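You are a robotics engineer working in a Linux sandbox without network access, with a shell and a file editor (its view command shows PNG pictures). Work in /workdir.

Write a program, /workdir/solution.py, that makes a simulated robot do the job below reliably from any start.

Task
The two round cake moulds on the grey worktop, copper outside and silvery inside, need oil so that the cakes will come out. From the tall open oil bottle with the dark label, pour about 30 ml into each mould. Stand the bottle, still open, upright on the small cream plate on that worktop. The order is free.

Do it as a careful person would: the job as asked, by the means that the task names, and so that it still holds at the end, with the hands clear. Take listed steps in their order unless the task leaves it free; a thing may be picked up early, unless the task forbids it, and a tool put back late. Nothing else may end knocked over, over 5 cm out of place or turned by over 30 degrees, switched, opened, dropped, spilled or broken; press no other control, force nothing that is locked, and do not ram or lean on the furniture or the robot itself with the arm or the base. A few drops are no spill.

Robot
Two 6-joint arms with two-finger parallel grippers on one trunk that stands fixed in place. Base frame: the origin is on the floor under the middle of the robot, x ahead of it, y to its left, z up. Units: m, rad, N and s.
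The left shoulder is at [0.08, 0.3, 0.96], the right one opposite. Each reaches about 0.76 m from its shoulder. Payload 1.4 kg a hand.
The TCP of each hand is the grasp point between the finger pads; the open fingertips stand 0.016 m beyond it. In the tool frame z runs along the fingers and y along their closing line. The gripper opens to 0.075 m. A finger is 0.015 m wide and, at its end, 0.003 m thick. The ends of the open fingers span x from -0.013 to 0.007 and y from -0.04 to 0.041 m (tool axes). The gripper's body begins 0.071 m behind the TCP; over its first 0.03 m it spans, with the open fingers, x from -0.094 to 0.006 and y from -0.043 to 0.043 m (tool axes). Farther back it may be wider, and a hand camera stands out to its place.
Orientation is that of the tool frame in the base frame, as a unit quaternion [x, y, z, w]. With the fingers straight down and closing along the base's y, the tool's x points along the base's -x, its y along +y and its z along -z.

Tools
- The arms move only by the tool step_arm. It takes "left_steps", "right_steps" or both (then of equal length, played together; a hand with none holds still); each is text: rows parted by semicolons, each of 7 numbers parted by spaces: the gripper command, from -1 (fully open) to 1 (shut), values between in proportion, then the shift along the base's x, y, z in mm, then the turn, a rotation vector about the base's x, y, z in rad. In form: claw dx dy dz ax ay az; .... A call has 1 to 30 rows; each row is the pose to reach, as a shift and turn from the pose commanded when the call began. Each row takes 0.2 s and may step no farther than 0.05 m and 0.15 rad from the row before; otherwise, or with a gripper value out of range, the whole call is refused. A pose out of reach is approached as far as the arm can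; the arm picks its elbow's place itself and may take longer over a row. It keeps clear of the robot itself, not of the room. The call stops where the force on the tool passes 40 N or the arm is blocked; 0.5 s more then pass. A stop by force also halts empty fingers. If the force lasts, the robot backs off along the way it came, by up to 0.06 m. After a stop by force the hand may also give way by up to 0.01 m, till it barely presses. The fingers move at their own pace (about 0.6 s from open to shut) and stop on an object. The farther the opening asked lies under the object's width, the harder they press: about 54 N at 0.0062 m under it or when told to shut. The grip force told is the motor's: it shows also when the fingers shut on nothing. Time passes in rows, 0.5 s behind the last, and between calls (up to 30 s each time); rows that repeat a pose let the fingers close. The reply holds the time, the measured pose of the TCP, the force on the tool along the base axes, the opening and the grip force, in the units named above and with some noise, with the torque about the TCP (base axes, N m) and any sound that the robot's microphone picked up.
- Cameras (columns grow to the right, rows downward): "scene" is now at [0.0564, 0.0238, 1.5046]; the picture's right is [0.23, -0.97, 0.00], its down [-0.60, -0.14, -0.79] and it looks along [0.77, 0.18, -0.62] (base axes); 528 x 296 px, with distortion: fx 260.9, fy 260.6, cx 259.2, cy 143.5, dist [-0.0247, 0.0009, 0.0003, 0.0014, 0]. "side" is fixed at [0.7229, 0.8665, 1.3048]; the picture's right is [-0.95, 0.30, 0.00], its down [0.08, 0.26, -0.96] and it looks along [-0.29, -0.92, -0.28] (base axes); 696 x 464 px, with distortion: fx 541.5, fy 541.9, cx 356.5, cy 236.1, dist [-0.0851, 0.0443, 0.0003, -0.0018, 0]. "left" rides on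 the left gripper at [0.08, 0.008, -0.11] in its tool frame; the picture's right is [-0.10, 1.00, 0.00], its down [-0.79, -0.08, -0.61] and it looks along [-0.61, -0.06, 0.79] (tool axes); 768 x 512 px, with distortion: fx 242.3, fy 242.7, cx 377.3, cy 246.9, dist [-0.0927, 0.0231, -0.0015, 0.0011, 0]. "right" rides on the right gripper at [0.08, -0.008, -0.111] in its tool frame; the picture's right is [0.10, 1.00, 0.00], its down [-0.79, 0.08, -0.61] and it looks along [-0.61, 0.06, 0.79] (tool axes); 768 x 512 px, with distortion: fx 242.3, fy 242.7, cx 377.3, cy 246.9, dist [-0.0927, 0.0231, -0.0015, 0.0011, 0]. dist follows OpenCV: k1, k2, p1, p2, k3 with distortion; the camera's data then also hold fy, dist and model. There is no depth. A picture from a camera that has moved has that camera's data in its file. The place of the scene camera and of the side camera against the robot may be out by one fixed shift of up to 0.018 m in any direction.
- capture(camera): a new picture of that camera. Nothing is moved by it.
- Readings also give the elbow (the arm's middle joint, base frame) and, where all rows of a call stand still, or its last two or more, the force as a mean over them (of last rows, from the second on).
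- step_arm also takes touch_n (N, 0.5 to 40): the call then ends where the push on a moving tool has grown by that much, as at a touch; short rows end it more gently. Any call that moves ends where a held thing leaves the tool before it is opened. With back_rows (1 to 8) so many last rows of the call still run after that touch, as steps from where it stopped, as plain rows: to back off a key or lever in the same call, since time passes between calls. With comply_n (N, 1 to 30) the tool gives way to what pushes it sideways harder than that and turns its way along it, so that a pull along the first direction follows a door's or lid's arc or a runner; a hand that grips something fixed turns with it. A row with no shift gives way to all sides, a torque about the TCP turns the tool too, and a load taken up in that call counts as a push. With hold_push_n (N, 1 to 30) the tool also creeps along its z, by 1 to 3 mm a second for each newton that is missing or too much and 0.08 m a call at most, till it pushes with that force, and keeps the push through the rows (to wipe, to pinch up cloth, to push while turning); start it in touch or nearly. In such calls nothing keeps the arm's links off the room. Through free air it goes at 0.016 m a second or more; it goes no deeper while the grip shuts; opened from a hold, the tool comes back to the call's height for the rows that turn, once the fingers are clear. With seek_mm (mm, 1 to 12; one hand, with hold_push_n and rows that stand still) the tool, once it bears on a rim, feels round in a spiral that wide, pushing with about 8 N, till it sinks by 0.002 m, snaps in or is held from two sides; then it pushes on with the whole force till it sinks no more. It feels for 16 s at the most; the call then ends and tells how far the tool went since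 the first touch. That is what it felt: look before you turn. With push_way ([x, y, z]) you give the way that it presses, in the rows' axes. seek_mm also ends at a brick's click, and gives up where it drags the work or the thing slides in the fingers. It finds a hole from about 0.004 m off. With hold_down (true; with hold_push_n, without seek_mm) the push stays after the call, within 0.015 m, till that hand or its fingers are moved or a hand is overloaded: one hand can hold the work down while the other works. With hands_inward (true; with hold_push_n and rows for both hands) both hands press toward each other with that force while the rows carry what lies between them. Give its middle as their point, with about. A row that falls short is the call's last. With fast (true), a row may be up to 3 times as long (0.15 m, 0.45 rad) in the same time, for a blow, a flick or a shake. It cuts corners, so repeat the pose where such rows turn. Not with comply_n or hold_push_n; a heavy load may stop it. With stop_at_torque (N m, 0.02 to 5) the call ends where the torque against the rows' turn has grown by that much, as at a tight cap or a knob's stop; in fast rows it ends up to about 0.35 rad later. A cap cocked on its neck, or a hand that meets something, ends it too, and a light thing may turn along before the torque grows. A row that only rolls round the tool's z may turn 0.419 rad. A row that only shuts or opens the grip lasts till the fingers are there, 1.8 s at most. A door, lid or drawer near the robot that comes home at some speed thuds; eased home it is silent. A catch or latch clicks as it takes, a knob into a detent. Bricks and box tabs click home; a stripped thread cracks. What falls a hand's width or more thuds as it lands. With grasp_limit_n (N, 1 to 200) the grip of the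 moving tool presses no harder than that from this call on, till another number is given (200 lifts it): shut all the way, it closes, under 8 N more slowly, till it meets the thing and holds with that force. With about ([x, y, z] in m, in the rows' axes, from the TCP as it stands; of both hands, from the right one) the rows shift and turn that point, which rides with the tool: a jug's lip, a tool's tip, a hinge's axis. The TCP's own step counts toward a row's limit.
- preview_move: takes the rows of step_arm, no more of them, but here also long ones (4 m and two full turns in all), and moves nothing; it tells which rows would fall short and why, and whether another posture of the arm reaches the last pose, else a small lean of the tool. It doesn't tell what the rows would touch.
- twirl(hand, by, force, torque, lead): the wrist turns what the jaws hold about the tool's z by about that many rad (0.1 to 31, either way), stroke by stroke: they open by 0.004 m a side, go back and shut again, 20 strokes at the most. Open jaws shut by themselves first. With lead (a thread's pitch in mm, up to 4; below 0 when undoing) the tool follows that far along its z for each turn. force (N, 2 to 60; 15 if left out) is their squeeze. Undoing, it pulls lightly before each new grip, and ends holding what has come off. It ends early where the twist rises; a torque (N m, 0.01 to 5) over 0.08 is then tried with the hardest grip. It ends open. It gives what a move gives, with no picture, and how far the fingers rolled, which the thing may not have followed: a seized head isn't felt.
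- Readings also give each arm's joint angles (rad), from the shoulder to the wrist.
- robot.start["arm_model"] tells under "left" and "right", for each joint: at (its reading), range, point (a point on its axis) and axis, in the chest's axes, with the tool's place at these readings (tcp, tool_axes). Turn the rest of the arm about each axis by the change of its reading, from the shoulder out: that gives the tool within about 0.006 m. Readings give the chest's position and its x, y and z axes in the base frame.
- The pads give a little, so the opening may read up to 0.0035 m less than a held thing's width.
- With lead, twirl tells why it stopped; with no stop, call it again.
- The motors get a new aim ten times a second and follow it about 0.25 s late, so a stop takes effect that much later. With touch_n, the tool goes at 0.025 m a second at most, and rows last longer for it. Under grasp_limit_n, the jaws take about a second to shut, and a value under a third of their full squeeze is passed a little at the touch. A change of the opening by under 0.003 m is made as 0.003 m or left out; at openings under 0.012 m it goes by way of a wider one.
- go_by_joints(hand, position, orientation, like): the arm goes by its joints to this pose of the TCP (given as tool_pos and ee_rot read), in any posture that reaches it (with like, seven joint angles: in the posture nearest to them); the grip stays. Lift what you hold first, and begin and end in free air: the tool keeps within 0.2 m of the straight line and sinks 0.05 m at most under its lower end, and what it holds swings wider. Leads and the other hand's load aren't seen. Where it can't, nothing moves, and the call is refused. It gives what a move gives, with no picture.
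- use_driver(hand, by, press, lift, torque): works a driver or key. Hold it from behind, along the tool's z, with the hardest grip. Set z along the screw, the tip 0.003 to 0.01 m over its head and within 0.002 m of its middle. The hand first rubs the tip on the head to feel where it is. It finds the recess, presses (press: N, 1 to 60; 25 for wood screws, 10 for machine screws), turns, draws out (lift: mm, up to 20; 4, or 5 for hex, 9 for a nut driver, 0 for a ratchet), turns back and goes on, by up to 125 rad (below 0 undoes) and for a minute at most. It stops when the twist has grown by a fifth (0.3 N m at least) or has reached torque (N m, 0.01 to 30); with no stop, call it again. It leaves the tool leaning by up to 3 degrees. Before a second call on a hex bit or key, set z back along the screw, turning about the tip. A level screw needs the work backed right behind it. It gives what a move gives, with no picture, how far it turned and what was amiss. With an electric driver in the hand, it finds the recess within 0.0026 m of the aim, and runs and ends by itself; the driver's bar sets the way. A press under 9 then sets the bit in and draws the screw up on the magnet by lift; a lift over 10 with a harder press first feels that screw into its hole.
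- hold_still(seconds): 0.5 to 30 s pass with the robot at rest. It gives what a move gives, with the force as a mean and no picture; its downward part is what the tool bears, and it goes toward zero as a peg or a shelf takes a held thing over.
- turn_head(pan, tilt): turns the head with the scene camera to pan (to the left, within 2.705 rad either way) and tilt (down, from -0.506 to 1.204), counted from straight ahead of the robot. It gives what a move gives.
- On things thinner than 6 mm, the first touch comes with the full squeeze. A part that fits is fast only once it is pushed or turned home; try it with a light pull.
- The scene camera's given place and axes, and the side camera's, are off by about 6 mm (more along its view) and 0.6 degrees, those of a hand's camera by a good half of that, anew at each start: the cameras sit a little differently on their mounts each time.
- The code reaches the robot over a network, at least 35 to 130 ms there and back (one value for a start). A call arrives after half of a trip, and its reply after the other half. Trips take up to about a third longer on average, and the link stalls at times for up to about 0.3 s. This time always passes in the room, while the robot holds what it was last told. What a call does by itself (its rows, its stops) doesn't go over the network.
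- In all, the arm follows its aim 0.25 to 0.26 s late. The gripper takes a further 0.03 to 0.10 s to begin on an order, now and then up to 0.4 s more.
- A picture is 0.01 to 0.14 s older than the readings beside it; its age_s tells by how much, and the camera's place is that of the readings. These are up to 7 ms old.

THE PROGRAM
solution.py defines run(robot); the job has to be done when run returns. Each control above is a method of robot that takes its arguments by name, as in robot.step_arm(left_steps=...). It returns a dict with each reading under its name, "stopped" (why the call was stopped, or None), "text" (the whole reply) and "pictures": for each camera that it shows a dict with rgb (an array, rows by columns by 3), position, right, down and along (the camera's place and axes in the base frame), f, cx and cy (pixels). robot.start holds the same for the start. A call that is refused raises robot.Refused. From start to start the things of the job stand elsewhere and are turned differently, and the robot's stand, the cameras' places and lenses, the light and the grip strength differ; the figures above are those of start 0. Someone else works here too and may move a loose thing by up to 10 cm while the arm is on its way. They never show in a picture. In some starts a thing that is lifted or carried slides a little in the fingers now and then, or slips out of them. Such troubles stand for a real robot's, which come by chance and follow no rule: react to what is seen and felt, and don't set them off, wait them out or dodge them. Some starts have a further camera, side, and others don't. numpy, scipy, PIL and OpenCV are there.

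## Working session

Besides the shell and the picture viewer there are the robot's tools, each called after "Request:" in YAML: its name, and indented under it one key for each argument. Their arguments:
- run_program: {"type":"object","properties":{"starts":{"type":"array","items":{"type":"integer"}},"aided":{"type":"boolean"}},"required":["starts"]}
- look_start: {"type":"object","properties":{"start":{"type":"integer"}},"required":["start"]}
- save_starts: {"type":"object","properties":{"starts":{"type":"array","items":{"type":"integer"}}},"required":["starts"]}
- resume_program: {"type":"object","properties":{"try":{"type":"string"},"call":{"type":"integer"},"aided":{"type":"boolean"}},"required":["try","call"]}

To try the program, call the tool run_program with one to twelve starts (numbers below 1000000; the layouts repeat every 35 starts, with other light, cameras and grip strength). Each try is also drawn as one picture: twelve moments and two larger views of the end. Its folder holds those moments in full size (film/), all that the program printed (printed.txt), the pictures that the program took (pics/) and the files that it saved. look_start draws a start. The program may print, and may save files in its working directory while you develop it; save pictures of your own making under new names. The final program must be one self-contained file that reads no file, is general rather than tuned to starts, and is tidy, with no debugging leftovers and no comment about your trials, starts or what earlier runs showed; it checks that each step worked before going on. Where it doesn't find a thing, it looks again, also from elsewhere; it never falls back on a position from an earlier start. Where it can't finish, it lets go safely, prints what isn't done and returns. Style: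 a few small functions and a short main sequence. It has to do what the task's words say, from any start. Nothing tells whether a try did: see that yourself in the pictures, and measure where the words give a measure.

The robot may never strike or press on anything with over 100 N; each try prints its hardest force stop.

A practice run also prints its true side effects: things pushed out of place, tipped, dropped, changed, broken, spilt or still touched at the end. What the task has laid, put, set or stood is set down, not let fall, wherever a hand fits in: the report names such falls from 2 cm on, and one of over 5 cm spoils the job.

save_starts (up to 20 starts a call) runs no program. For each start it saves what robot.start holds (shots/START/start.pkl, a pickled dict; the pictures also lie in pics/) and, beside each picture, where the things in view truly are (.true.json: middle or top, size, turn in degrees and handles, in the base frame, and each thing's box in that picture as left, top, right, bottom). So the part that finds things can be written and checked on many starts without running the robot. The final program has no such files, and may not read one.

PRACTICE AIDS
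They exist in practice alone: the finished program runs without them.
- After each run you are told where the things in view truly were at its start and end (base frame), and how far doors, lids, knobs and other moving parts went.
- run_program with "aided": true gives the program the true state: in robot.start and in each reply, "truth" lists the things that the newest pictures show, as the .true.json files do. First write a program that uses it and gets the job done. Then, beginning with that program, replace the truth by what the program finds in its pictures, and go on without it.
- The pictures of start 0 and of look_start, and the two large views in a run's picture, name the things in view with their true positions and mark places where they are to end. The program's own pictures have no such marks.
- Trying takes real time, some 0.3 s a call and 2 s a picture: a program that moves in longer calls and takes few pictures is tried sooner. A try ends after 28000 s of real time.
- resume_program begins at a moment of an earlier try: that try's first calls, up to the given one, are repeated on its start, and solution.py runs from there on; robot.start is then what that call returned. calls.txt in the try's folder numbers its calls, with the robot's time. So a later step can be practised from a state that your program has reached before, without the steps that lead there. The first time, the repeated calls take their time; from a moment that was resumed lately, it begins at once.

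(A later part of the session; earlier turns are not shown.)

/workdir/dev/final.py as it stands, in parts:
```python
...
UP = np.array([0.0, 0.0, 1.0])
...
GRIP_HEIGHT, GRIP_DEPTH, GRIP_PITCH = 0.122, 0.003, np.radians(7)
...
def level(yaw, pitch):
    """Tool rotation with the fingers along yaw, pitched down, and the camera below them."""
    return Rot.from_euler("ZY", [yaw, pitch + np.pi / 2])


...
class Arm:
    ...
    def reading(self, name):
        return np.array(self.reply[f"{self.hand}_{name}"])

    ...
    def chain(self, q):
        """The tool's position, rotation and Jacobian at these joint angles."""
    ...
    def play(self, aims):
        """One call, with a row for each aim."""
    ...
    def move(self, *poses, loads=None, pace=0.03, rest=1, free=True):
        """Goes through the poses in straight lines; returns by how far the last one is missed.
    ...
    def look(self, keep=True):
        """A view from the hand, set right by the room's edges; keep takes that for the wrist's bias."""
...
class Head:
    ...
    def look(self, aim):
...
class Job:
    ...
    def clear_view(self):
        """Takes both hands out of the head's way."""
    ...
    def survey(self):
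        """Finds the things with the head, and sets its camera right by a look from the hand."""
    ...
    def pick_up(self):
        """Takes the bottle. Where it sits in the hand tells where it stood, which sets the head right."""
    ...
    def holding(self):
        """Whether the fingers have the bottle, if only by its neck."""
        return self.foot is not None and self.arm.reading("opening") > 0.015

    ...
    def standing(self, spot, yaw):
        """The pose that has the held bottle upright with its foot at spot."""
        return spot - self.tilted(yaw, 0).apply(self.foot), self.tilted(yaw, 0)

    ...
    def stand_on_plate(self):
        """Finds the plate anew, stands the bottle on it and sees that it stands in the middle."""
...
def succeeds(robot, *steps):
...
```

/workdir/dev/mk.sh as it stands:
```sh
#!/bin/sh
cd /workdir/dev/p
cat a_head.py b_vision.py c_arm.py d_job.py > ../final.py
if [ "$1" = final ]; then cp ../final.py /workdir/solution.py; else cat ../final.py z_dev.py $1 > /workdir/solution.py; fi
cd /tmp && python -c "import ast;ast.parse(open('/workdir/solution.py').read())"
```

```bash
cd /workdir; cat > dev/p/e4.py <<'E'
def experiment(robot):
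    job = Job(robot); arm = job.arm
    job.clear_view(); job.survey()
    END = {'v': (0, 0, 3)}
    send = arm.send
    def send2(aims):
        if END['v'] and arm.load and len(aims) > 3 and aims[-2] is aims[-3]:
            h, r, e = END['v']; a, b = aims[-2], aims[-1]
            aims = aims[:-3] + [a] * h + list(np.linspace(a, b, r + 2)[1:-1]) + [b] * e
        send(aims)
    arm.send = send2
    for _ in range(4):
        if succeeds(robot, job.recover, job.pick_up): break
    pose = job.standing(job.plate + 0.16 * UP, 0.0)
    low = job.standing(job.plate + 0.09 * UP + [0.03, 0, 0], 0.0)
    def lag(aim, q):
        (p, R, _), (p1, R1, _) = arm.chain(aim), arm.chain(q)
        return '%.0fmm %.1fdeg' % (np.linalg.norm(p - p1) * 1e3, np.degrees((R * R1.inv()).magnitude()))
    def home():
        v, END['v'] = END['v'], (0, 0, 3)
        good = 0
        for _ in range(6):
            try:
                arm.move(pose); good += 1
                if good == 2: break
            except Trouble: print('home stopped')
        END['v'] = v
    def test(name, ups):
        a0, q0, t0 = arm.aim.copy(), arm.reading('joint angles'), arm.reply['time_s']
        aims = [a0 + np.radians(u) * np.array([0, -.3, 0, -.3, -.4, 0, 0]) for u in ups]
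        try:
            arm.play(aims); res = 'ok'
        except Trouble as t:
            res = 'STOP ' + str(t)[38:45]
        print(name, ups, 'rest', lag(a0, q0), 'peak', lag(aims[int(np.argmax(ups))], q0), res, 'moved', lag(q0, arm.reading('joint angles')), 'dt %.2f' % (arm.reply['time_s'] - t0))
        if res == 'ok': arm.play([a0]) if ups[-1] else 0
        else: home()
    home()
    for v in ((2, 0, 1), (0, 0, 1), (0, 0, 3), (1, 0, 1), (1, 0, 2), (2, 0, 2), (2, 2, 1), (1, 2, 1), (4, 0, 1), (4, 0, 4)):
        END['v'] = v; res = []
        for k in range(6):
            t0 = arm.reply['time_s']
            try:
                arm.move((low, pose)[k % 2]); res.append('%.1f/%s' % ((arm.pose()[0] - (low, pose)[k % 2][0])[2] * 1e3, lag(arm.aim, arm.reading('joint angles'))))
            except Trouble as t:
                res.append('STOP' + str(t)[38:45]); home()
                if k % 2 == 1: pass
        print(v, res)
    home()
    for u in (1, 2, 3, 4): test('A', [u])
    for u in (2, 3, 4): test('A', [u] * 6)
    for n in (1, 2, 3, 4, 6): test('B', [4] * n + [0])
    for n in (2, 3, 4, 6): test('C', [4] * n + [0, 0])
    test('D', [0] * 6); test('D', [0] * 5 + [4, 0]); test('D', [0] * 5 + [4, 4, 0]); test('D', [0] * 5 + [4, 4, 4, 0])
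    END['v'] = (0, 0, 3)
    job.stand_on_plate()
E
sh dev/mk.sh e4.py
```

```text
(no output)
```

Request:
run_program:
  starts: [2004,2017,2001]
  aided: true

```text
start 2004: the program crashed; ended at 1307 s after 549 calls; force stops 0; side effects: oil bottle is still touched; picture: runs/028_start2004/film.png
truly, at the start (base frame, m): oil bottle middle [0.68, -0.14, 1.059], turned -90.0 degrees; copper cake mould middle [0.64, 0.18, 0.931], turned -90.0 degrees; copper cake mould middle [0.62, 0.0, 0.931], turned -90.0 degrees; dessert plate middle [0.61, -0.28, 0.901], turned -90.0 degrees; lid middle [0.55, -0.12, 0.898], turned -90.0 degrees; hob four zone key middle [0.554, 0.54, 0.896], slid to -0.0 (shut 0.0, open 0.002); oven temperature dial middle [0.529, 0.55, 0.764], turned to 0.0 degrees (shut 0.0, open 260.0); hob three zone key middle [0.554, 0.58, 0.896], slid to -0.0 (shut 0.0, open 0.002); utensil drawer middle [0.706, -0.211, 0.753], slid to 0.0 (shut 0.0, open 0.359); cutlery drawer middle [0.706, 0.192, 0.753], slid to 0.0 (shut 0.0, open 0.359); hob two zone key middle [0.554, 0.62, 0.896], slid to -0.0 (shut 0.0, open 0.002); hob one zone key middle [0.554, 0.66, 0.896], slid to -0.0 (shut 0.0, open 0.002); tea towel middle [0.746, -0.407, 1.126], its own corners [[0.709, -0.453, 0.891], [0.651, -0.453, 0.951], [0.743, -0.403, 1.495], [0.711, -0.341, 1.111]], 8% lying open; lamp button middle [0.815, 0.175, 0.908], slid to -0.0 (shut 0.0, open 0.004)
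truly, at the end (base frame, m): oil bottle middle [0.547, -0.399, 1.152], turned -101.0 degrees; copper cake mould middle [0.64, 0.18, 0.931], turned -90.0 degrees; copper cake mould middle [0.62, 0.0, 0.931], turned -90.0 degrees; dessert plate middle [0.61, -0.28, 0.901], turned -90.0 degrees; tea towel middle [0.746, -0.407, 1.126], its own corners [[0.709, -0.453, 0.891], [0.651, -0.453, 0.951], [0.743, -0.403, 1.495], [0.711, -0.341, 1.111]], 8% lying open; hob four zone key middle [0.554, 0.54, 0.896], slid to -0.0 (shut 0.0, open 0.002); hob three zone key middle [0.554, 0.58, 0.896], slid to -0.0 (shut 0.0, open 0.002); lid middle [0.55, -0.12, 0.898], turned -90.0 degrees; hob two zone key middle [0.554, 0.62, 0.896], slid to -0.0 (shut 0.0, open 0.002); oven temperature dial middle [0.529, 0.55, 0.764], turned to 0.0 degrees (shut 0.0, open 260.0); hob one zone key middle [0.554, 0.66, 0.896], slid to -0.0 (shut 0.0, open 0.002); mug middle [0.906, -0.273, 0.942], turned -70.0 degrees; utensil drawer middle [0.706, -0.211, 0.753], slid to 0.0 (shut 0.0, open 0.359); kitchen roll middle [0.8, -0.065, 1.002], turned -90.0 degrees
truly, parts that move: hob four zone key slides from 0 (shut) to 2 (open) mm: -0 at the start, -0 to -0 on the way, -0 at the end; oven temperature dial turns from 0 (shut) to 260 (open) degrees: 0 at the start, 0 to 0 on the way, 0 at the end; hob three zone key slides from 0 (shut) to 2 (open) mm: -0 at the start, -0 to -0 on the way, -0 at the end; utensil drawer slides from 0 (shut) to 359 (open) mm: 0 at the start, 0 to 0 on the way, 0 at the end; cutlery drawer slides from 0 (shut) to 359 (open) mm: 0 at the start, 0 to 0 on the way, 0 at the end; hob two zone key slides from 0 (shut) to 2 (open) mm: -0 at the start, -0 to -0 on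 the way, -0 at the end; hob one zone key slides from 0 (shut) to 2 (open) mm: -0 at the start, -0 to -0 on the way, -0 at the end; lamp button slides from 0 (shut) to 4 (open) mm: -0 at the start, -0 to -0 on the way, -0 at the end
stopped
home stopped
home stopped
home stopped
home stopped
C [4, 4, 4, 4, 4, 4, 0, 0] rest 0mm 0.0deg peak 28mm 4.0deg STOP row 8 ( moved 45mm 8.4deg dt 2.80
home stopped
home stopped
home stopped
home stopped
home stopped
home stopped
D [0, 0, 0, 0, 0, 0] rest 0mm 0.0deg peak 0mm 0.0deg STOP row 6 ( moved 46mm 8.5deg dt 2.30
home stopped
home stopped
home stopped
home stopped
home stopped
home stopped
D [0, 0, 0, 0, 0, 4, 0] rest 0mm 0.0deg peak 28mm 4.0deg STOP row 7 ( moved 48mm 8.5deg dt 2.60
home stopped
home stopped
home stopped
home stopped
home stopped
home stopped
D [0, 0, 0, 0, 0, 4, 4, 0] rest 0mm 0.0deg peak 28mm 4.0deg ok moved 2mm 0.1deg dt 2.30
D [0, 0, 0, 0, 0, 4, 4, 4, 0] rest 2mm 0.1deg peak 28mm 3.9deg ok moved 1mm 0.1deg dt 2.50
Traceback (most recent call last):
  File "solution.py", line 942, in run
    try: (experiment if 'experiment' in globals() else _run)(Spy(robot))
         ~~~~~~~~~~~~~~~~~~~~~~~~~~~~~~~~~~~~~~~~~~~~~~~~~~~^^^^^^^^^^^^
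  File "solution.py", line 999, in experiment
    job.stand_on_plate()
    ~~~~~~~~~~~~~~~~~~^^
  File "solution.py", line 910, in g
    r = f(*a, **k)
  File "solution.py", line 812, in stand_on_plate
    self.carry_to(self.plate - 0.14 * heading(yaw + 0.9), yaw)
    ~~~~~~~~~~~~~^^^^^^^^^^^^^^^^^^^^^^^^^^^^^^^^^^^^^^^^^^^^^
  File "solution.py", line 779, in carry_to
    self.arm.move(self.arm.within_reach(np.r_[p[:2], goal[0][2]], R), goal)
    ~~~~~~~~~~~~~^^^^^^^^^^^^^^^^^^^^^^^^^^^^^^^^^^^^^^^^^^^^^^^^^^^^^^^^^^
  File "solution.py", line 910, in g
    r = f(*a, **k)
  File "solution.py", line 458, in move
    self.send(aims + aims[-1:] * 2 + [self.aim_for(q, self.load, -self.LIFTING)] * rest)
    ~~~~~~~~~^^^^^^^^^^^^^^^^^^^^^^^^^^^^^^^^^^^^^^^^^^^^^^^^^^^^^^^^^^^^^^^^^^^^^^^^^^^
  File "solution.py", line 953, in send2
    send(aims)
    ~~~~^^^^^^
  File "solution.py", line 910, in g
    r = f(*a, **k)
  File "solution.py", line 437, in send
    self.play(path[first:first + 30])
    ~~~~~~~~~^^^^^^^^^^^^^^^^^^^^^^^^
  File "solution.py", line 427, in play
    raise Trouble(f"the {self.hand} arm was stopped: {self.reply['stopped']}")
<run_path>.Trouble: the right arm was stopped: stopped in row 10 (right hand): the arm was blocked; the commanded pose is now the measured one

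start 2017: the program crashed; ended at 658 s after 305 calls; force stops 0; side effects: dessert plate was pushed out of place; oil bottle is still touched; picture: runs/028_start2017/film.png
truly, at the start (base frame, m): oil bottle middle [0.657, -0.092, 1.059], turned -82.0 degrees; copper cake mould middle [0.59, 0.23, 0.931], turned -90.0 degrees; copper cake mould middle [0.57, 0.05, 0.931], turned -90.0 degrees; dessert plate middle [0.585, -0.244, 0.901], turned -172.0 degrees; lid middle [0.5, -0.07, 0.898], turned -90.0 degrees; cutlery drawer middle [0.656, 0.242, 0.753], slid to 0.0 (shut 0.0, open 0.359); hob four zone key middle [0.504, 0.59, 0.896], slid to -0.0 (shut 0.0, open 0.002); utensil drawer middle [0.656, -0.161, 0.753], slid to 0.0 (shut 0.0, open 0.359); oven temperature dial middle [0.479, 0.6, 0.764], turned to 0.0 degrees (shut 0.0, open 260.0); lamp button middle [0.765, 0.225, 0.908], slid to -0.0 (shut 0.0, open 0.004); tea towel middle [0.696, -0.357, 1.126], its own corners [[0.659, -0.403, 0.891], [0.601, -0.403, 0.951], [0.693, -0.353, 1.495], [0.661, -0.291, 1.111]], 8% lying open; battery table lamp middle [0.809, 0.225, 1.036], turned -90.0 degrees
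truly, at the end (base frame, m): oil bottle middle [0.562, -0.315, 1.065], turned -110.0 degrees; copper cake mould middle [0.59, 0.23, 0.931], turned -90.0 degrees; copper cake mould middle [0.57, 0.05, 0.931], turned -90.0 degrees; dessert plate middle [0.566, -0.299, 0.901], turned -166.0 degrees; tea towel middle [0.696, -0.357, 1.126], its own corners [[0.659, -0.403, 0.891], [0.601, -0.403, 0.951], [0.693, -0.353, 1.495], [0.661, -0.291, 1.111]], 8% lying open; hob four zone key middle [0.504, 0.59, 0.896], slid to -0.0 (shut 0.0, open 0.002); oven temperature dial middle [0.479, 0.6, 0.764], turned to 0.0 degrees (shut 0.0, open 260.0); lid middle [0.5, -0.07, 0.898], turned -90.0 degrees; mug middle [0.856, -0.223, 0.942], turned -70.0 degrees; kitchen roll middle [0.75, -0.015, 1.002], turned -90.0 degrees; bottle stopper middle [0.825, -0.1, 0.909], turned -90.0 degrees; dark tray middle [0.88, -0.19, 0.898], turned -90.0 degrees
truly, parts that move: cutlery drawer slides from 0 (shut) to 359 (open) mm: 0 at the start, 0 to 0 on the way, 0 at the end; hob four zone key slides from 0 (shut) to 2 (open) mm: -0 at the start, -0 to -0 on the way, -0 at the end; utensil drawer slides from 0 (shut) to 359 (open) mm: 0 at the start, 0 to 0 on the way, 0 at the end; oven temperature dial turns from 0 (shut) to 260 (open) degrees: 0 at the start, 0 to 0 on the way, 0 at the end; lamp button slides from 0 (shut) to 4 (open) mm: -0 at the start, -0 to -0 on the way, -0 at the end
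deg peak 27mm 8.5deg ok moved 1mm 0.2deg dt 2.00
C [4, 4, 0, 0] rest 10mm 4.4deg peak 26mm 8.4deg ok moved 0mm 0.0deg dt 1.40
C [4, 4, 4, 0, 0] rest 10mm 4.4deg peak 26mm 8.4deg ok moved 1mm 0.1deg dt 1.50
C [4, 4, 4, 4, 0, 0] rest 10mm 4.5deg peak 27mm 8.5deg ok moved 1mm 0.2deg dt 1.80
C [4, 4, 4, 4, 4, 4, 0, 0] rest 10mm 4.4deg peak 26mm 8.4deg ok moved 1mm 0.2deg dt 2.20
D [0, 0, 0, 0, 0, 0] rest 11mm 4.5deg peak 11mm 4.5deg ok moved 0mm 0.0deg dt 1.80
D [0, 0, 0, 0, 0, 4, 0] rest 11mm 4.5deg peak 28mm 8.5deg ok moved 1mm 0.0deg dt 1.90
D [0, 0, 0, 0, 0, 4, 4, 0] rest 11mm 4.5deg peak 28mm 8.5deg ok moved 1mm 0.1deg dt 2.20
D [0, 0, 0, 0, 0, 4, 4, 4, 0] rest 11mm 4.5deg peak 27mm 8.5deg ok moved 1mm 0.1deg dt 2.40
Traceback (most recent call last):
  File "solution.py", line 942, in run
    try: (experiment if 'experiment' in globals() else _run)(Spy(robot))
         ~~~~~~~~~~~~~~~~~~~~~~~~~~~~~~~~~~~~~~~~~~~~~~~~~~~^^^^^^^^^^^^
  File "solution.py", line 999, in experiment
    job.stand_on_plate()
    ~~~~~~~~~~~~~~~~~~^^
  File "solution.py", line 910, in g
    r = f(*a, **k)
  File "solution.py", line 815, in stand_on_plate
    self.set_down(self.plate + PLATE_FLOOR * UP, yaw)
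    ~~~~~~~~~~~~~^^^^^^^^^^^^^^^^^^^^^^^^^^^^^^^^^^^^
  File "solution.py", line 783, in set_down
    self.arm.move(*(self.arm.within_reach(*self.standing(spot + z * UP, yaw)) for z in (0.1, 0.04)))
    ~~~~~~~~~~~~~^^^^^^^^^^^^^^^^^^^^^^^^^^^^^^^^^^^^^^^^^^^^^^^^^^^^^^^^^^^^^^^^^^^^^^^^^^^^^^^^^^^
  File "solution.py", line 910, in g
    r = f(*a, **k)
  File "solution.py", line 458, in move
    self.send(aims + aims[-1:] * 2 + [self.aim_for(q, self.load, -self.LIFTING)] * rest)
    ~~~~~~~~~^^^^^^^^^^^^^^^^^^^^^^^^^^^^^^^^^^^^^^^^^^^^^^^^^^^^^^^^^^^^^^^^^^^^^^^^^^^
  File "solution.py", line 953, in send2
    send(aims)
    ~~~~^^^^^^
  File "solution.py", line 910, in g
    r = f(*a, **k)
  File "solution.py", line 437, in send
    self.play(path[first:first + 30])
    ~~~~~~~~~^^^^^^^^^^^^^^^^^^^^^^^^
  File "solution.py", line 427, in play
    raise Trouble(f"the {self.hand} arm was stopped: {self.reply['stopped']}")
<run_path>.Trouble: the right arm was stopped: stopped in row 10 (right hand): the arm was blocked; the commanded pose is now the measured one

start 2001: the program ran to its end; ended at 266 s after 134 calls; force stops 0; side effects: none; picture: runs/028_start2001/film.png
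truly, at the start (base frame, m): oil bottle middle [0.602, -0.136, 1.059], turned -1.0 degrees; copper cake mould middle [0.59, 0.18, 0.931], turned -90.0 degrees; copper cake mould middle [0.57, 0.0, 0.931], turned -90.0 degrees; dessert plate middle [0.535, -0.323, 0.901], turned -112.0 degrees; lid middle [0.5, -0.12, 0.898], turned -90.0 degrees; hob four zone key middle [0.504, 0.54, 0.896], slid to -0.0 (shut 0.0, open 0.002); oven temperature dial middle [0.479, 0.55, 0.764], turned to 0.0 degrees (shut 0.0, open 260.0); utensil drawer middle [0.656, -0.211, 0.753], slid to 0.0 (shut 0.0, open 0.359); hob three zone key middle [0.504, 0.58, 0.896], slid to -0.0 (shut 0.0, open 0.002); cutlery drawer middle [0.656, 0.192, 0.753], slid to 0.0 (shut 0.0, open 0.359); lamp button middle [0.765, 0.175, 0.908], slid to -0.0 (shut 0.0, open 0.004); tea towel middle [0.696, -0.407, 1.126], its own corners [[0.659, -0.453, 0.891], [0.601, -0.453, 0.951], [0.693, -0.403, 1.495], [0.661, -0.341, 1.111]], 8% lying open; kitchen roll middle [0.75, -0.065, 1.002], turned -90.0 degrees; battery table lamp middle [0.809, 0.175, 1.036], turned -90.0 degrees
truly, at the end (base frame, m): oil bottle middle [0.534, -0.329, 1.064], turned -17.0 degrees; copper cake mould middle [0.59, 0.18, 0.931], turned -90.0 degrees; copper cake mould middle [0.57, 0.0, 0.931], turned -90.0 degrees; dessert plate middle [0.535, -0.323, 0.901], turned -112.0 degrees; hob four zone key middle [0.504, 0.54, 0.896], slid to -0.0 (shut 0.0, open 0.002); hob three zone key middle [0.504, 0.58, 0.896], slid to -0.0 (shut 0.0, open 0.002); oven temperature dial middle [0.479, 0.55, 0.764], turned to 0.0 degrees (shut 0.0, open 260.0); tea towel middle [0.696, -0.407, 1.126], its own corners [[0.659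, -0.453, 0.891], [0.601, -0.453, 0.951], [0.693, -0.403, 1.495], [0.661, -0.341, 1.111]], 8% lying open; lid middle [0.5, -0.12, 0.898], turned -90.0 degrees
truly, parts that move: hob four zone key slides from 0 (shut) to 2 (open) mm: -0 at the start, -0 to -0 on the way, -0 at the end; oven temperature dial turns from 0 (shut) to 260 (open) degrees: 0 at the start, 0 to 0 on the way, 0 at the end; utensil drawer slides from 0 (shut) to 359 (open) mm: 0 at the start, 0 to 0 on the way, 0 at the end; hob three zone key slides from 0 (shut) to 2 (open) mm: -0 at the start, -0 to -0 on the way, -0 at the end; cutlery drawer slides from 0 (shut) to 359 (open) mm: 0 at the start, 0 to 0 on the way, 0 at the end; lamp button slides from 0 (shut) to 4 (open) mm: -0 at the start, -0 to -0 on the way, -0 at the end
, 1) ['-0.6/51mm 9.2deg', '1.9/47mm 9.1deg', '-2.4/52mm 9.4deg', '4.3/45mm 8.5deg', '-3.1/51mm 9.5deg', '4.5/44mm 8.5deg']
(1, 0, 2) ['-2.9/50mm 9.2deg', '2.3/45mm 8.7deg', '-4.1/52mm 9.6deg', '2.8/46mm 8.7deg', '-2.2/51mm 9.1deg', '2.1/46mm 8.5deg']
(2, 0, 2) ['-3.1/51mm 9.3deg', '-3.2/52mm 9.4deg', '-0.5/53mm 9.4deg', '4.3/47mm 9.0deg', '-1.5/51mm 9.2deg', '3.5/46mm 8.8deg']
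(2, 2, 1) ['-4.7/53mm 9.4deg', '-0.2/50mm 9.5deg', '-1.0/53mm 9.5deg', '0.2/51mm 9.4deg', '-1.5/54mm 9.6deg', '2.5/49mm 9.2deg']
(1, 2, 1) ['-2.0/54mm 9.5deg', '2.5/49mm 9.0deg', '-2.2/53mm 9.6deg', '1.4/50mm 9.1deg', '-0.8/52mm 9.2deg', '-0.3/51mm 9.3deg']
(4, 0, 1) ['1.9/50mm 9.1deg', '1.3/48mm 9.1deg', '-1.3/51mm 9.1deg', '1.1/48mm 8.9deg', '-0.7/51mm 9.3deg', '2.3/47mm 9.0deg']
(4, 0, 4) ['-3.7/53mm 9.4deg', '2.3/48mm 8.9deg', '-2.0/52mm 9.3deg', '3.3/46mm 8.6deg', '-2.9/52mm 9.1deg', '3.7/45mm 8.9deg']
A [1] rest 51mm 9.6deg peak 58mm 10.6deg ok moved 0mm 0.0deg dt 0.90
A [2] rest 51mm 9.5deg peak 64mm 11.5deg ok moved 1mm 0.2deg dt 0.80
A [3] rest 52mm 9.5deg peak 72mm 12.5deg ok moved 4mm 0.7deg dt 0.80
A [4] rest 51mm 9.3deg peak 78mm 13.3deg ok moved 2mm 0.2deg dt 0.80
A [2, 2, 2, 2, 2, 2] rest 51mm 9.4deg peak 64mm 11.4deg ok moved 1mm 0.3deg dt 1.80
A [3, 3, 3, 3, 3, 3] rest 51mm 9.5deg peak 71mm 12.5deg ok moved 2mm 0.4deg dt 1.80
A [4, 4, 4, 4, 4, 4] rest 51mm 9.4deg peak 78mm 13.4deg ok moved 5mm 1.1deg dt 1.90
B [4, 0] rest 49mm 9.0deg peak 76mm 13.0deg ok moved 2mm 0.4deg dt 1.10
B [4, 4, 0] rest 50mm 9.4deg peak 77mm 13.4deg ok moved 2mm 0.2deg dt 1.20
B [4, 4, 4, 0] rest 52mm 9.6deg peak 78mm 13.6deg ok moved 1mm 0.2deg dt 1.40
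B [4, 4, 4, 4, 0] rest 51mm 9.4deg peak 78mm 13.4deg ok moved 2mm 0.4deg dt 1.60
B [4, 4, 4, 4, 4, 4, 0] rest 49mm 9.0deg peak 76mm 13.0deg ok moved 3mm 0.5deg dt 2.10
C [4, 4, 0, 0] rest 50mm 9.4deg peak 77mm 13.4deg ok moved 2mm 0.2deg dt 1.40
C [4, 4, 4, 0, 0] rest 50mm 9.4deg peak 77mm 13.4deg ok moved 1mm 0.2deg dt 1.70
C [4, 4, 4, 4, 0, 0] rest 50mm 9.2deg peak 77mm 13.2deg ok moved 0mm 0.1deg dt 1.80
C [4, 4, 4, 4, 4, 4, 0, 0] rest 50mm 9.3deg peak 77mm 13.3deg ok moved 1mm 0.2deg dt 2.20
D [0, 0, 0, 0, 0, 0] rest 50mm 9.2deg peak 50mm 9.2deg ok moved 0mm 0.0deg dt 1.80
D [0, 0, 0, 0, 0, 4, 0] rest 50mm 9.2deg peak 77mm 13.2deg ok moved 1mm 0.2deg dt 2.00
D [0, 0, 0, 0, 0, 4, 4, 0] rest 50mm 9.2deg peak 77mm 13.2deg ok moved 3mm 0.4deg dt 2.40
D [0, 0, 0, 0, 0, 4, 4, 4, 0] rest 52mm 9.6deg peak 79mm 13.6deg ok moved 2mm 0.5deg dt 2.40
```

```bash
cd /workdir; grep -v 'home stopped' runs/028_start2004/printed.txt | head -40 | cut -c1-200; echo; grep -v 'home stopped' runs/028_start2017/printed.txt | head -36| cut -c1-200; head -5 runs/028_start2001/printed.txt
```

```text
Trouble: the right arm was stopped: stopped in row 6 (right hand): the arm was blocked; the commanded pose is now the measured one.
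Trouble: the right arm was stopped: stopped in row 11 (right hand): the arm was blocked; the commanded pose is now the measured one.
Trouble: the right arm was stopped: stopped in row 14 (right hand): the arm was blocked; the commanded pose is now the measured one.
Trouble: the right arm was stopped: stopped in row 7 (right hand): the arm was blocked; the commanded pose is now the measured one.
(2, 0, 1) ['STOProw 6 (', '33.9/40mm 7.5deg', 'STOProw 7 (', 'STOProw 6 (', 'STOProw 6 (', 'STOProw 6 (']
(0, 0, 1) ['STOProw 4 (', 'STOProw 4 (', 'STOProw 4 (', 'STOProw 4 (', 'STOProw 4 (', 'STOProw 4 (']
(0, 0, 3) ['STOProw 6 (', 'STOProw 6 (', 'STOProw 6 (', 'STOProw 6 (', 'STOProw 6 (', 'STOProw 7 (']
(1, 0, 1) ['STOProw 5 (', '28.9/40mm 7.5deg', '4.6/37mm 7.3deg', '6.3/31mm 6.3deg', 'STOProw 5 (', 'STOProw 5 (']
(1, 0, 2) ['STOProw 6 (', 'STOProw 6 (', 'STOProw 6 (', 'STOProw 6 (', 'STOProw 6 (', 'STOProw 6 (']
(2, 0, 2) ['STOProw 7 (', 'STOProw 7 (', 'STOProw 7 (', 'STOProw 7 (', 'STOProw 7 (', 'STOProw 7 (']
(2, 2, 1) ['STOProw 8 (', 'STOProw 8 (', 'STOProw 8 (', 'STOProw 8 (', 'STOProw 8 (', 'STOProw 8 (']
(1, 2, 1) ['STOProw 7 (', 'STOProw 7 (', 'STOProw 7 (', 'STOProw 7 (', 'STOProw 7 (', 'STOProw 7 (']
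(4, 0, 1) ['STOProw 8 (', 'STOProw 8 (', 'STOProw 8 (', 'STOProw 8 (', 'STOProw 8 (', 'STOProw 8 (']
(4, 0, 4) ['STOProw 11 ', 'STOProw 11 ', 'STOProw 11 ', 'STOProw 11 ', 'STOProw 11 ', 'STOProw 11 ']
A [1] rest 0mm 0.0deg peak 7mm 1.0deg STOP row 1 ( moved 47mm 8.7deg dt 1.40
A [2] rest 0mm 0.0deg peak 14mm 2.0deg ok moved 1mm 0.2deg dt 0.80
A [3] rest 3mm 0.3deg peak 24mm 3.3deg STOP row 1 ( moved 43mm 8.1deg dt 1.30
A [4] rest 0mm 0.0deg peak 28mm 4.0deg STOP row 1 ( moved 40mm 7.4deg dt 1.40
A [2, 2, 2, 2, 2, 2] rest 0mm 0.0deg peak 14mm 2.0deg STOP row 6 ( moved 46mm 8.4deg dt 2.30
A [3, 3, 3, 3, 3, 3] rest 0mm 0.0deg peak 21mm 3.0deg STOP row 6 ( moved 44mm 8.1deg dt 2.30
A [4, 4, 4, 4, 4, 4] rest 0mm 0.0deg peak 28mm 4.0deg STOP row 6 ( moved 39mm 7.4deg dt 2.30
B [4, 0] rest 0mm 0.0deg peak 28mm 4.0deg STOP row 2 ( moved 47mm 8.4deg dt 1.50
B [4, 4, 0] rest 0mm 0.0deg peak 28mm 4.0deg STOP row 3 ( moved 55mm 9.5deg dt 1.70
B [4, 4, 4, 0] rest 0mm 0.0deg peak 28mm 4.0deg STOP row 4 ( moved 47mm 8.6deg dt 1.90
B [4, 4, 4, 4, 0] rest 0mm 0.0deg peak 28mm 4.0deg ok moved 1mm 0.3deg dt 1.70
B [4, 4, 4, 4, 4, 4, 0] rest 1mm 0.3deg peak 28mm 3.8deg ok moved 1mm 0.1deg dt 2.00
C [4, 4, 0, 0] rest 1mm 0.2deg peak 28mm 3.8deg STOP row 4 ( moved 44mm 8.3deg dt 2.00
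C [4, 4, 4, 0, 0] rest 0mm 0.0deg peak 28mm 4.0deg STOP row 5 ( moved 45mm 8.4deg dt 2.10
C [4, 4, 4, 4, 0, 0] rest 0mm 0.0deg peak 28mm 4.0deg STOP row 6 ( moved 48mm 8.7deg dt 2.40
C [4, 4, 4, 4, 4, 4, 0, 0] rest 0mm 0.0deg peak 28mm 4.0deg STOP row 8 ( moved 45mm 8.4deg dt 2.80
D [0, 0, 0, 0, 0, 0] rest 0mm 0.0deg peak 0mm 0.0deg STOP row 6 ( moved 46mm 8.5deg dt 2.30
D [0, 0, 0, 0, 0, 4, 0] rest 0mm 0.0deg peak 28mm 4.0deg STOP row 7 ( moved 48mm 8.5deg dt 2.60
D [0, 0, 0, 0, 0, 4, 4, 0] rest 0mm 0.0deg peak 28mm 4.0deg ok moved 2mm 0.1deg dt 2.30
D [0, 0, 0, 0, 0, 4, 4, 4, 0] rest 2mm 0.1deg peak 28mm 3.9deg ok moved 1mm 0.1deg dt 2.50
Traceback (most recent call last):
  File "solution.py", line 942, in run

Trouble: the right arm was stopped: stopped in row 6 (right hand): the arm was blocked; the commanded pose is now the measured one.
Trouble: the right arm was stopped: stopped in row 11 (right hand): the arm was blocked; the commanded pose is now the measured one.
Trouble: the right arm was stopped: stopped in row 4 (right hand): the arm was blocked; the commanded pose is now the measured one.
Trouble: the right arm was stopped: stopped in row 14 (right hand): the arm was blocked; the commanded pose is now the measured one.
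(2, 0, 1) ['STOProw 6 (', '30.1/35mm 7.0deg', '0.6/36mm 7.3deg', '7.4/28mm 6.3deg', 'STOProw 6 (', 'STOProw 6 (']
(0, 0, 1) ['STOProw 4 (', 'STOProw 4 (', 'STOProw 4 (', 'STOProw 5 (', 'STOProw 4 (', 'STOProw 4 (']
(0, 0, 3) ['STOProw 6 (', 'STOProw 6 (', 'STOProw 6 (', 'STOProw 6 (', 'STOProw 6 (', 'STOProw 6 (']
(1, 0, 1) ['STOProw 5 (', 'STOProw 5 (', 'STOProw 5 (', '19.1/30mm 6.6deg', 'STOProw 5 (', 'STOProw 4 (']
(1, 0, 2) ['STOProw 6 (', 'STOProw 6 (', '18.5/30mm 6.7deg', 'STOProw 7 (', 'STOProw 6 (', '18.0/30mm 6.6deg']
(2, 0, 2) ['14.1/18mm 4.1deg', '3.5/19mm 4.8deg', '17.9/11mm 1.9deg', 'STOProw 7 (', '18.5/10mm 2.8deg', '-15.8/24mm 5.8deg']
(2, 2, 1) ['18.0/12mm 1.4deg', 'STOProw 8 (', '29.3/31mm 2.0deg', '-3.9/22mm 0.6deg', '31.1/50mm 5.2deg', 'STOProw 8 (']
(1, 2, 1) ['33.4/48mm 5.5deg', '-18.7/20mm 0.1deg', 'STOP sent', '-14.6/11mm 1.2deg', 'STOP sent', '-9.1/12mm 3.7deg']
(4, 0, 1) ['STOP sent', '-4.3/13mm 4.0deg', 'STOP sent', '-0.5/12mm 4.3deg', 'STOP sent', '0.2/12mm 4.4deg']
(4, 0, 4) ['STOP sent', '1.1/11mm 4.5deg', 'STOP sent', '1.1/10mm 4.8deg', 'STOP sent', '1.3/10mm 4.5deg']
A [1] rest 10mm 4.0deg peak 10mm 5.0deg ok moved 1mm 0.1deg dt 0.80
A [2] rest 10mm 4.0deg peak 14mm 6.0deg ok moved 1mm 0.2deg dt 0.70
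A [3] rest 10mm 4.0deg peak 20mm 7.0deg ok moved 1mm 0.0deg dt 0.70
A [4] rest 10mm 4.0deg peak 27mm 8.0deg ok moved 1mm 0.1deg dt 0.80
A [2, 2, 2, 2, 2, 2] rest 10mm 4.2deg peak 15mm 6.2deg ok moved 1mm 0.1deg dt 1.80
A [3, 3, 3, 3, 3, 3] rest 11mm 4.3deg peak 21mm 7.3deg ok moved 1mm 0.1deg dt 1.80
A [4, 4, 4, 4, 4, 4] rest 11mm 4.4deg peak 27mm 8.4deg ok moved 2mm 0.1deg dt 1.70
B [4, 0] rest 11mm 4.5deg peak 27mm 8.5deg ok moved 1mm 0.0deg dt 0.90
B [4, 4, 0] rest 11mm 4.5deg peak 27mm 8.5deg ok moved 2mm 0.2deg dt 1.20
B [4, 4, 4, 0] rest 10mm 4.4deg peak 26mm 8.4deg ok moved 1mm 0.1deg dt 1.40
B [4, 4, 4, 4, 0] rest 11mm 4.4deg peak 27mm 8.4deg ok moved 0mm 0.2deg dt 1.50
B [4, 4, 4, 4, 4, 4, 0] rest 11mm 4.6deg peak 27mm 8.5deg ok moved 1mm 0.2deg dt 2.00
C [4, 4, 0, 0] rest 10mm 4.4deg peak 26mm 8.4deg ok moved 0mm 0.0deg dt 1.40
C [4, 4, 4, 0, 0] rest 10mm 4.4deg peak 26mm 8.4deg ok moved 1mm 0.1deg dt 1.50
C [4, 4, 4, 4, 0, 0] rest 10mm 4.5deg peak 27mm 8.5deg ok moved 1mm 0.2deg dt 1.80
C [4, 4, 4, 4, 4, 4, 0, 0] rest 10mm 4.4deg peak 26mm 8.4deg ok moved 1mm 0.2deg dt 2.20
D [0, 0, 0, 0, 0, 0] rest 11mm 4.5deg peak 11mm 4.5deg ok moved 0mm 0.0deg dt 1.80
D [0, 0, 0, 0, 0, 4, 0] rest 11mm 4.5deg peak 28mm 8.5deg ok moved 1mm 0.0deg dt 1.90
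D [0, 0, 0, 0, 0, 4, 4, 0] rest 11mm 4.5deg peak 28mm 8.5deg ok moved 1mm 0.1deg dt 2.20
D [0, 0, 0, 0, 0, 4, 4, 4, 0] rest 11mm 4.5deg peak 27mm 8.5deg ok moved 1mm 0.1deg dt 2.40
Traceback (most recent call last):
(2, 0, 1) ['-0.2/52mm 9.5deg', '5.4/45mm 8.7deg', '-3.9/52mm 9.3deg', '1.6/48mm 8.9deg', '-1.2/51mm 9.3deg', '1.7/47mm 9.1deg']
(0, 0, 1) ['-2.1/52mm 9.6deg', '2.3/47mm 8.8deg', '-3.8/53mm 9.9deg', '3.9/46mm 8.6deg', '-5.2/54mm 9.9deg', '4.9/46mm 8.6deg']
(0, 0, 3) ['-2.8/52mm 9.7deg', '2.3/47mm 8.9deg', '-3.1/53mm 9.7deg', '1.5/49mm 9.0deg', '-3.3/54mm 10.0deg', '3.3/48mm 8.9deg']
(1, 0, 1) ['-0.6/51mm 9.2deg', '1.9/47mm 9.1deg', '-2.4/52mm 9.4deg', '4.3/45mm 8.5deg', '-3.1/51mm 9.5deg', '4.5/44mm 8.5deg']
(1, 0, 2) ['-2.9/50mm 9.2deg', '2.3/45mm 8.7deg', '-4.1/52mm 9.6deg', '2.8/46mm 8.7deg', '-2.2/51mm 9.1deg', '2.1/46mm 8.5deg']
```

```bash
cd /workdir; for r in 028_start2001 028_start2004 028_start2017 025_start32 025_start11 025_start46 025_start67 022_start32; do echo $r; grep 'look pic' runs/$r/trace.txt | head -12 | sed 's/.*bias//' | cut -c1-18 | tr '\n' ' '; echo; done; for d in runs/026_* runs/020_*; do echo "$(basename $d) $(grep 'look pic' $d/trace.txt | sed -n '5p;6p;7p' | sed 's/.*bias//' | cut -c1-18 | tr '\n' ' ')"; done
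```

```text
028_start2001
 [1.5 0.4 2.2]  ([  [1.5 1.3 1.2]  ([  [1.5 0.9 0.9]  ([  [1.7 0.8 0.9]  ([  [1.7 0.8 1.1]  ([  [2.3 1.2 1.4]  ([  [2.2 1.2 1.2]  ([  [2.  1.  1.9]  ([  [1.4 1.  2. ]  ([  [1.2 1.1 2. ]  ([ 
028_start2004
 [ 3.8 -0.9  0.1]   [ 5.1 -0.1 -1.5]   [ 5.1 -0.3 -1.9]   [ 5.2 -0.5 -1.8]   [ 5.2 -0.4 -1.8]  
028_start2017
 [ 4.7 -0.4 -1.1]   [ 4.8 -0.6 -1. ]   [ 5.1 -0.5 -1.2]   [ 5.  -0.5 -1.3]   [ 5.1 -1.3 -1.5]   [ 5.3 -0.6 -1.3]  
025_start32
 [ 0.5 -1.8  0.2]   [ 1.3 -0.9 -1.7]   [ 1.3 -1.4 -2.1]   [ 1.7 -1.3 -1.9]   [ 1.2 -1.4 -1.9]   [ 2.2 -1.6 -1.8]   [ 2.1 -1.6 -1.8]   [ 2.1 -1.6 -1.8]   [ 2.1 -1.6 -1.8]   [ 1.4 -1.  -2.2]   [ 1.4 -1.  -2.2]   [ 1.4 -1.  -2.2]  
025_start11
 [-4.4 -2.1  3.8]   [-2.8 -1.2  1.6]   [-2.8 -1.3  1. ]   [-2.8 -1.1  1.2]   [-2.5 -1.2  1.2]   [-2.3 -1.4  1.1]   [-2.2 -1.4  1.1]   [-2.2 -1.4  1.1]   [-2.2 -1.4  1.1]   [-2.3 -1.9  0.9]   [-2.3 -1.9  0.9]   [-2.3 -1.9  0.9]  
025_start46
 [-2.9 -1.7  2.7]   [-2.1 -1.5  1.8]   [-1.8 -1.5  1.4]   [-1.7 -1.7  1.4]   [-1.8 -1.7  1.5]   [-1.6 -2.5  1.3]   [-1.4 -1.3  1.5]   [-1.4 -1.3  1.5]   [-1.4 -1.3  1.5]   [-1.6 -1.1  1.5]   [-1.6 -1.1  1.5]   [-1.6 -1.1  1.5]  
025_start67
 [-0.2 -1.7  0.3]   [ 1.4 -0.6 -2.1]   [ 1.5 -1.3 -2.8]   [ 1.4 -1.1 -2.4]   [ 1.4 -1.9 -2.5]   [ 1.7 -1.4 -2.3]   [ 2.1 -1.1 -2.3]   [ 2.1 -1.1 -2.3]   [ 2.1 -1.1 -2.3]   [ 0.9 -1.4 -2.8]   [ 0.9 -1.4 -2.8]   [ 0.9 -1.4 -2.8]  
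022_start32
 [ 0.5 -1.8  0.1]   [ 1.3 -1.  -1.7]   [ 1.4 -1.5 -2.1]   [ 1.3 -1.3 -2. ]   [ 1.6 -1.7 -2. ]   [ 2.  -1.6 -1.9]   [ 2.3 -1.3 -1.8]   [ 2.  -1.6 -1.9]   [ 1.7 -1.4 -1.9]   [ 1.6 -1.3 -2.1]   [ 1.4 -1.4 -2. ]   [ 1.7 -1.6 -2. ]  
026_start2001  [1.6 1.  1.1]   [2.2 0.6 1.2]   [2.  0.7 1.2]  
026_start2004  [ 5.2 -0.6 -1.9]  
026_start2007  [ 2.9  0.7 -2.8]   [ 3.3  0.6 -2.9]   [ 3.4  0.7 -2.9]  
026_start2010  [ 0.6  0.2 -0.9]   [ 0.8 -0.2 -1.1]   [ 0.9  0.3 -1. ]  
026_start2012  [-2.2  0.3 -1.1]   [-2.   0.2 -1.3]   [-1.7  0.5 -1.2]  
026_start2015  [0.1 0.1 1.4]   [ 0.7 -0.8  1.1]   [0.7 0.2 1.4]  
026_start2017  [ 5.1 -1.2 -1.4]   [ 5.5 -1.  -1.2]   [ 5.5 -0.9 -1.3]  
026_start2020  [-0.2 -0.8  1. ]   [ 0.1 -0.7  1.2]   [ 0.1 -0.7  1.2]  
026_start2023  [ 2.1  0.6 -1.3]   [ 2.7  0.8 -1.3]   [ 2.6  0.6 -1.3]  
026_start2025  [ 1.3  0.6 -1.5]   [ 1.6  0.4 -1.6]   [ 1.8  0.4 -1.5]  
026_start2029  [ 0.9 -1.9  3.2]   [ 1.1 -1.9  3.2]   [ 1.3 -1.8  3.3]  
026_start2033  [-1.5 -0.8  0.2]   [-1.  -0.2  0.1]   [-0.9  0.1  0.1]  
020_start1001  [ 0.3 -0.2 -3.4]   [ 0.6 -0.2 -3.3]   [ 0.9 -0.1 -3. ]  
020_start1013  [-1.8 -0.1 -0.5]   [-1.4  0.  -0.5]   [-1.4  0.  -0.5]  
020_start1027  [ 2.8 -0.1 -2.8]   [ 3.2  0.2 -2.6]   [ 3.2  0.2 -2.6]  
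020_start1044  [2.9 0.8 0.1]   [3.2 0.6 0.1]   [3.2 0.6 0.1] [ 0 
020_start1052  [1.1 0.3 5. ]   [1.4 0.5 5. ]   [1.4 0.5 5. ] [-0 
020_start1066  [ 1.7 -1.1 -2.9]   [ 2.  -1.1 -2.8]   [ 2.  -1.1 -2.8]  
020_start1075  [-0.4 -0.7  1.1]   [-0.1 -0.7  1.3]   [ 0.  -0.8  1.8]  
020_start1089  [-3.1  1.6 -4.5]   [-2.8  1.8 -4.5]   [-2.8  1.8 -4.5]  
020_start1093  [1.8 0.3 5.9]   [2.1 0.4 5.8]   [2.1 0.4 5.8] [-0 
020_start1104  [-0.6 -0.4 -1.3]   [-0.5 -0.4 -1.5]   [-0.5 -0.4 -1.5]  
```

```bash
cd /workdir; cat > dev/p/e4.py <<'E'
def experiment(robot):
    job = Job(robot); arm = job.arm
    job.clear_view(); job.survey()
    succeeds(robot, job.pick_up) if 1 else 0
    if not job.holding():
        job.bottle = None
        job.lift = lambda yaw: None
        job.pick_up()
    arm.load = 1
    def lag(aim, q):
        (p, R, _), (p1, R1, _) = arm.chain(aim), arm.chain(q)
        return '%.0fmm %.1fdeg' % (np.linalg.norm(p - p1) * 1e3, np.degrees((R * R1.inv()).magnitude()))
    def state():
        q = arm.reading('joint angles')
        return 'read %s true %s dq %s true dq %s q6 %.0f' % (lag(arm.aim, q), lag(arm.aim, q + arm.bias), np.degrees(arm.aim - q)[[1, 3, 4, 5, 6]], np.degrees(arm.aim - q - arm.bias)[4:], np.degrees(q[5]))
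    def P(x, yaw): return np.array([x, -0.3, 1.17]), level(yaw, GRIP_PITCH)
    def home(x):
        good = 0
        for _ in range(7):
            try:
                arm.move(P(x, 0.9)); good += 1
                if good == 3: return True
            except Trouble as t: print('home', str(t)[-70:-40])
    p, R = arm.pose()
    succeeds(robot, lambda: arm.move((np.r_[p[:2], 1.2], R), P(0.5, 0.9)))
    def push(name, dq, **kw):
        a0 = arm.aim.copy()
        try: arm.play([a0 + np.radians(dq)] * 2); print('   ', name, 'ok', state()); arm.play([a0 - np.radians(dq)] * 1 + [a0]); return True
        except Trouble: print('   ', name, 'STOP'); return False
    for x in (0.46, 0.58):
        if not home(x): continue
        arm.look(); print('bias', np.degrees(arm.bias))
        for yaw in np.arange(0.8, -0.1, -0.1):
            try: arm.move(P(x, yaw)); print(x, '%.1f' % yaw, state())
            except Trouble: print(x, '%.1f' % yaw, 'STOP'); break
            ok = push('j24', [0, -1.8, 0, -1.8, 0, 0, 0])
            if not ok: home(x); succeeds(robot, lambda: arm.move(P(x, yaw)))
            ok = push('j5', [0, 0, 0, 0, -1.5, 0, 0])
            if not ok: home(x)
    home(0.5)
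E
sh dev/mk.sh e4.py
```

```text
(no output)
```

Request:
run_program:
  starts: [2004]

```text
start 2004: the program crashed; ended at 83 s after 42 calls; force stops 0; side effects: oil bottle is still touched; picture: runs/029_start2004/film.png
truly, at the start (base frame, m): oil bottle middle [0.68, -0.14, 1.059], turned -90.0 degrees; copper cake mould middle [0.64, 0.18, 0.931], turned -90.0 degrees; copper cake mould middle [0.62, 0.0, 0.931], turned -90.0 degrees; dessert plate middle [0.61, -0.28, 0.901], turned -90.0 degrees; lid middle [0.55, -0.12, 0.898], turned -90.0 degrees; hob four zone key middle [0.554, 0.54, 0.896], slid to -0.0 (shut 0.0, open 0.002); oven temperature dial middle [0.529, 0.55, 0.764], turned to 0.0 degrees (shut 0.0, open 260.0); hob three zone key middle [0.554, 0.58, 0.896], slid to -0.0 (shut 0.0, open 0.002); utensil drawer middle [0.706, -0.211, 0.753], slid to 0.0 (shut 0.0, open 0.359); cutlery drawer middle [0.706, 0.192, 0.753], slid to 0.0 (shut 0.0, open 0.359); hob two zone key middle [0.554, 0.62, 0.896], slid to -0.0 (shut 0.0, open 0.002); hob one zone key middle [0.554, 0.66, 0.896], slid to -0.0 (shut 0.0, open 0.002); tea towel middle [0.746, -0.407, 1.126], its own corners [[0.709, -0.453, 0.891], [0.651, -0.453, 0.951], [0.743, -0.403, 1.495], [0.711, -0.341, 1.111]], 8% lying open; lamp button middle [0.815, 0.175, 0.908], slid to -0.0 (shut 0.0, open 0.004)
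truly, at the end (base frame, m): oil bottle middle [0.481, -0.299, 1.209], turned -64.0 degrees; copper cake mould middle [0.64, 0.18, 0.931], turned -90.0 degrees; copper cake mould middle [0.62, 0.0, 0.931], turned -90.0 degrees; dessert plate middle [0.61, -0.28, 0.901], turned -90.0 degrees; tea towel middle [0.746, -0.407, 1.126], its own corners [[0.709, -0.453, 0.891], [0.651, -0.453, 0.951], [0.743, -0.403, 1.495], [0.711, -0.341, 1.111]], 8% lying open; hob four zone key middle [0.554, 0.54, 0.896], slid to -0.0 (shut 0.0, open 0.002); lid middle [0.55, -0.12, 0.898], turned -90.0 degrees; hob three zone key middle [0.554, 0.58, 0.896], slid to -0.0 (shut 0.0, open 0.002); hob two zone key middle [0.554, 0.62, 0.896], slid to -0.0 (shut 0.0, open 0.002); oven temperature dial middle [0.529, 0.55, 0.764], turned to 0.0 degrees (shut 0.0, open 260.0); hob one zone key middle [0.554, 0.66, 0.896], slid to -0.0 (shut 0.0, open 0.002); kitchen roll middle [0.8, -0.065, 1.002], turned -90.0 degrees
truly, parts that move: hob four zone key slides from 0 (shut) to 2 (open) mm: -0 at the start, -0 to -0 on the way, -0 at the end; oven temperature dial turns from 0 (shut) to 260 (open) degrees: 0 at the start, 0 to 0 on the way, 0 at the end; hob three zone key slides from 0 (shut) to 2 (open) mm: -0 at the start, -0 to -0 on the way, -0 at the end; utensil drawer slides from 0 (shut) to 359 (open) mm: 0 at the start, 0 to 0 on the way, 0 at the end; cutlery drawer slides from 0 (shut) to 359 (open) mm: 0 at the start, 0 to 0 on the way, 0 at the end; hob two zone key slides from 0 (shut) to 2 (open) mm: -0 at the start, -0 to -0 on the way, -0 at the end; hob one zone key slides from 0 (shut) to 2 (open) mm: -0 at the start, -0 to -0 on the way, -0 at the end; lamp button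 slides from 0 (shut) to 4 (open) mm: -0 at the start, -0 to -0 on the way, -0 at the end
Trouble: the right arm was stopped: stopped in row 7 (right hand): the arm was blocked; the commanded pose is now the measured one.
bias [ 0.   0.   0.   0.   4.6 -0.2 -0.5]
0.46 0.8 read 10mm 4.5deg true 20mm 8.0deg dq [ 0.3 -1.7  1.3 -3.6 -3.4] true dq [-3.3 -3.4 -3. ] q6 24
    j24 ok read 28mm 7.0deg true 37mm 10.8deg dq [-1.3 -2.5  0.5 -3.5 -3.1] true dq [-4.1 -3.3 -2.7] q6 24
    j5 ok read 20mm 6.0deg true 30mm 9.8deg dq [-0.4 -1.9 -0.3 -3.5 -2.6] true dq [-5.  -3.3 -2.2] q6 24
0.46 0.7 read 14mm 5.1deg true 26mm 8.6deg dq [ 0.2 -1.3 -1.1 -3.7 -1.8] true dq [-5.7 -3.5 -1.4] q6 31
    j24 ok read 30mm 7.2deg true 41mm 11.1deg dq [-1.3 -2.1 -1.5 -3.3 -1.8] true dq [-6.1 -3.1 -1.4] q6 31
    j5 ok read 26mm 6.6deg true 37mm 10.5deg dq [-1.2 -1.6 -1.7 -3.4 -1.8] true dq [-6.3 -3.2 -1.4] q6 31
0.46 0.6 read 19mm 5.5deg true 33mm 9.4deg dq [-0.5 -0.9 -2.9 -3.3 -0.7] true dq [-7.5 -3.1 -0.3] q6 38
    j24 ok read 37mm 7.7deg true 49mm 11.7deg dq [-2.3 -1.6 -2.8 -3.1 -0.7] true dq [-7.4 -2.9 -0.2] q6 38
Traceback (most recent call last):
  File "solution.py", line 942, in run
    try: (experiment if 'experiment' in globals() else _run)(Spy(robot))
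         ~~~~~~~~~~~~~~~~~~~~~~~~~~~~~~~~~~~~~~~~~~~~~~~~~~~^^^^^^^^^^^^
  File "solution.py", line 979, in experiment
    ok = push('j24', [0, -1.8, 0, -1.8, 0, 0, 0])
  File "solution.py", line 971, in push
    try: arm.play([a0 + np.radians(dq)] * 2); print('   ', name, 'ok', state()); arm.play([a0 - np.radians(dq)] * 1 + [a0]); return True
                                                                                 ~~~~~~~~^^^^^^^^^^^^^^^^^^^^^^^^^^^^^^^^^^
  File "solution.py", line 424, in play
    self.reply, self.aim = self.robot.step_arm(**{f"{self.hand}_steps": text}), aims[-1]
                           ~~~~~~~~~~~~~~~~~~~^^^^^^^^^^^^^^^^^^^^^^^^^^^^^^^^
  File "solution.py", line 892, in call
    r = getattr(s.robot, name)(**kw); s.n += 1
Refused: row 1 steps farther than a row can; nothing moved
```

```bash
cd /workdir; sed -i 's/arm.play(\[a0 + np.radians(dq)\] \* 2)/arm.send([a0 + np.radians(dq)] * 2)/; s/arm.play(\[a0 - np.radians(dq)\] \* 1 + \[a0\])/arm.send([a0] * 2)/; s/np.arange(0.8, -0.1, -0.1)/np.arange(0.6, -0.2, -0.07)/' dev/p/e4.py; sh dev/mk.sh e4.py
```

```text
(no output)
```

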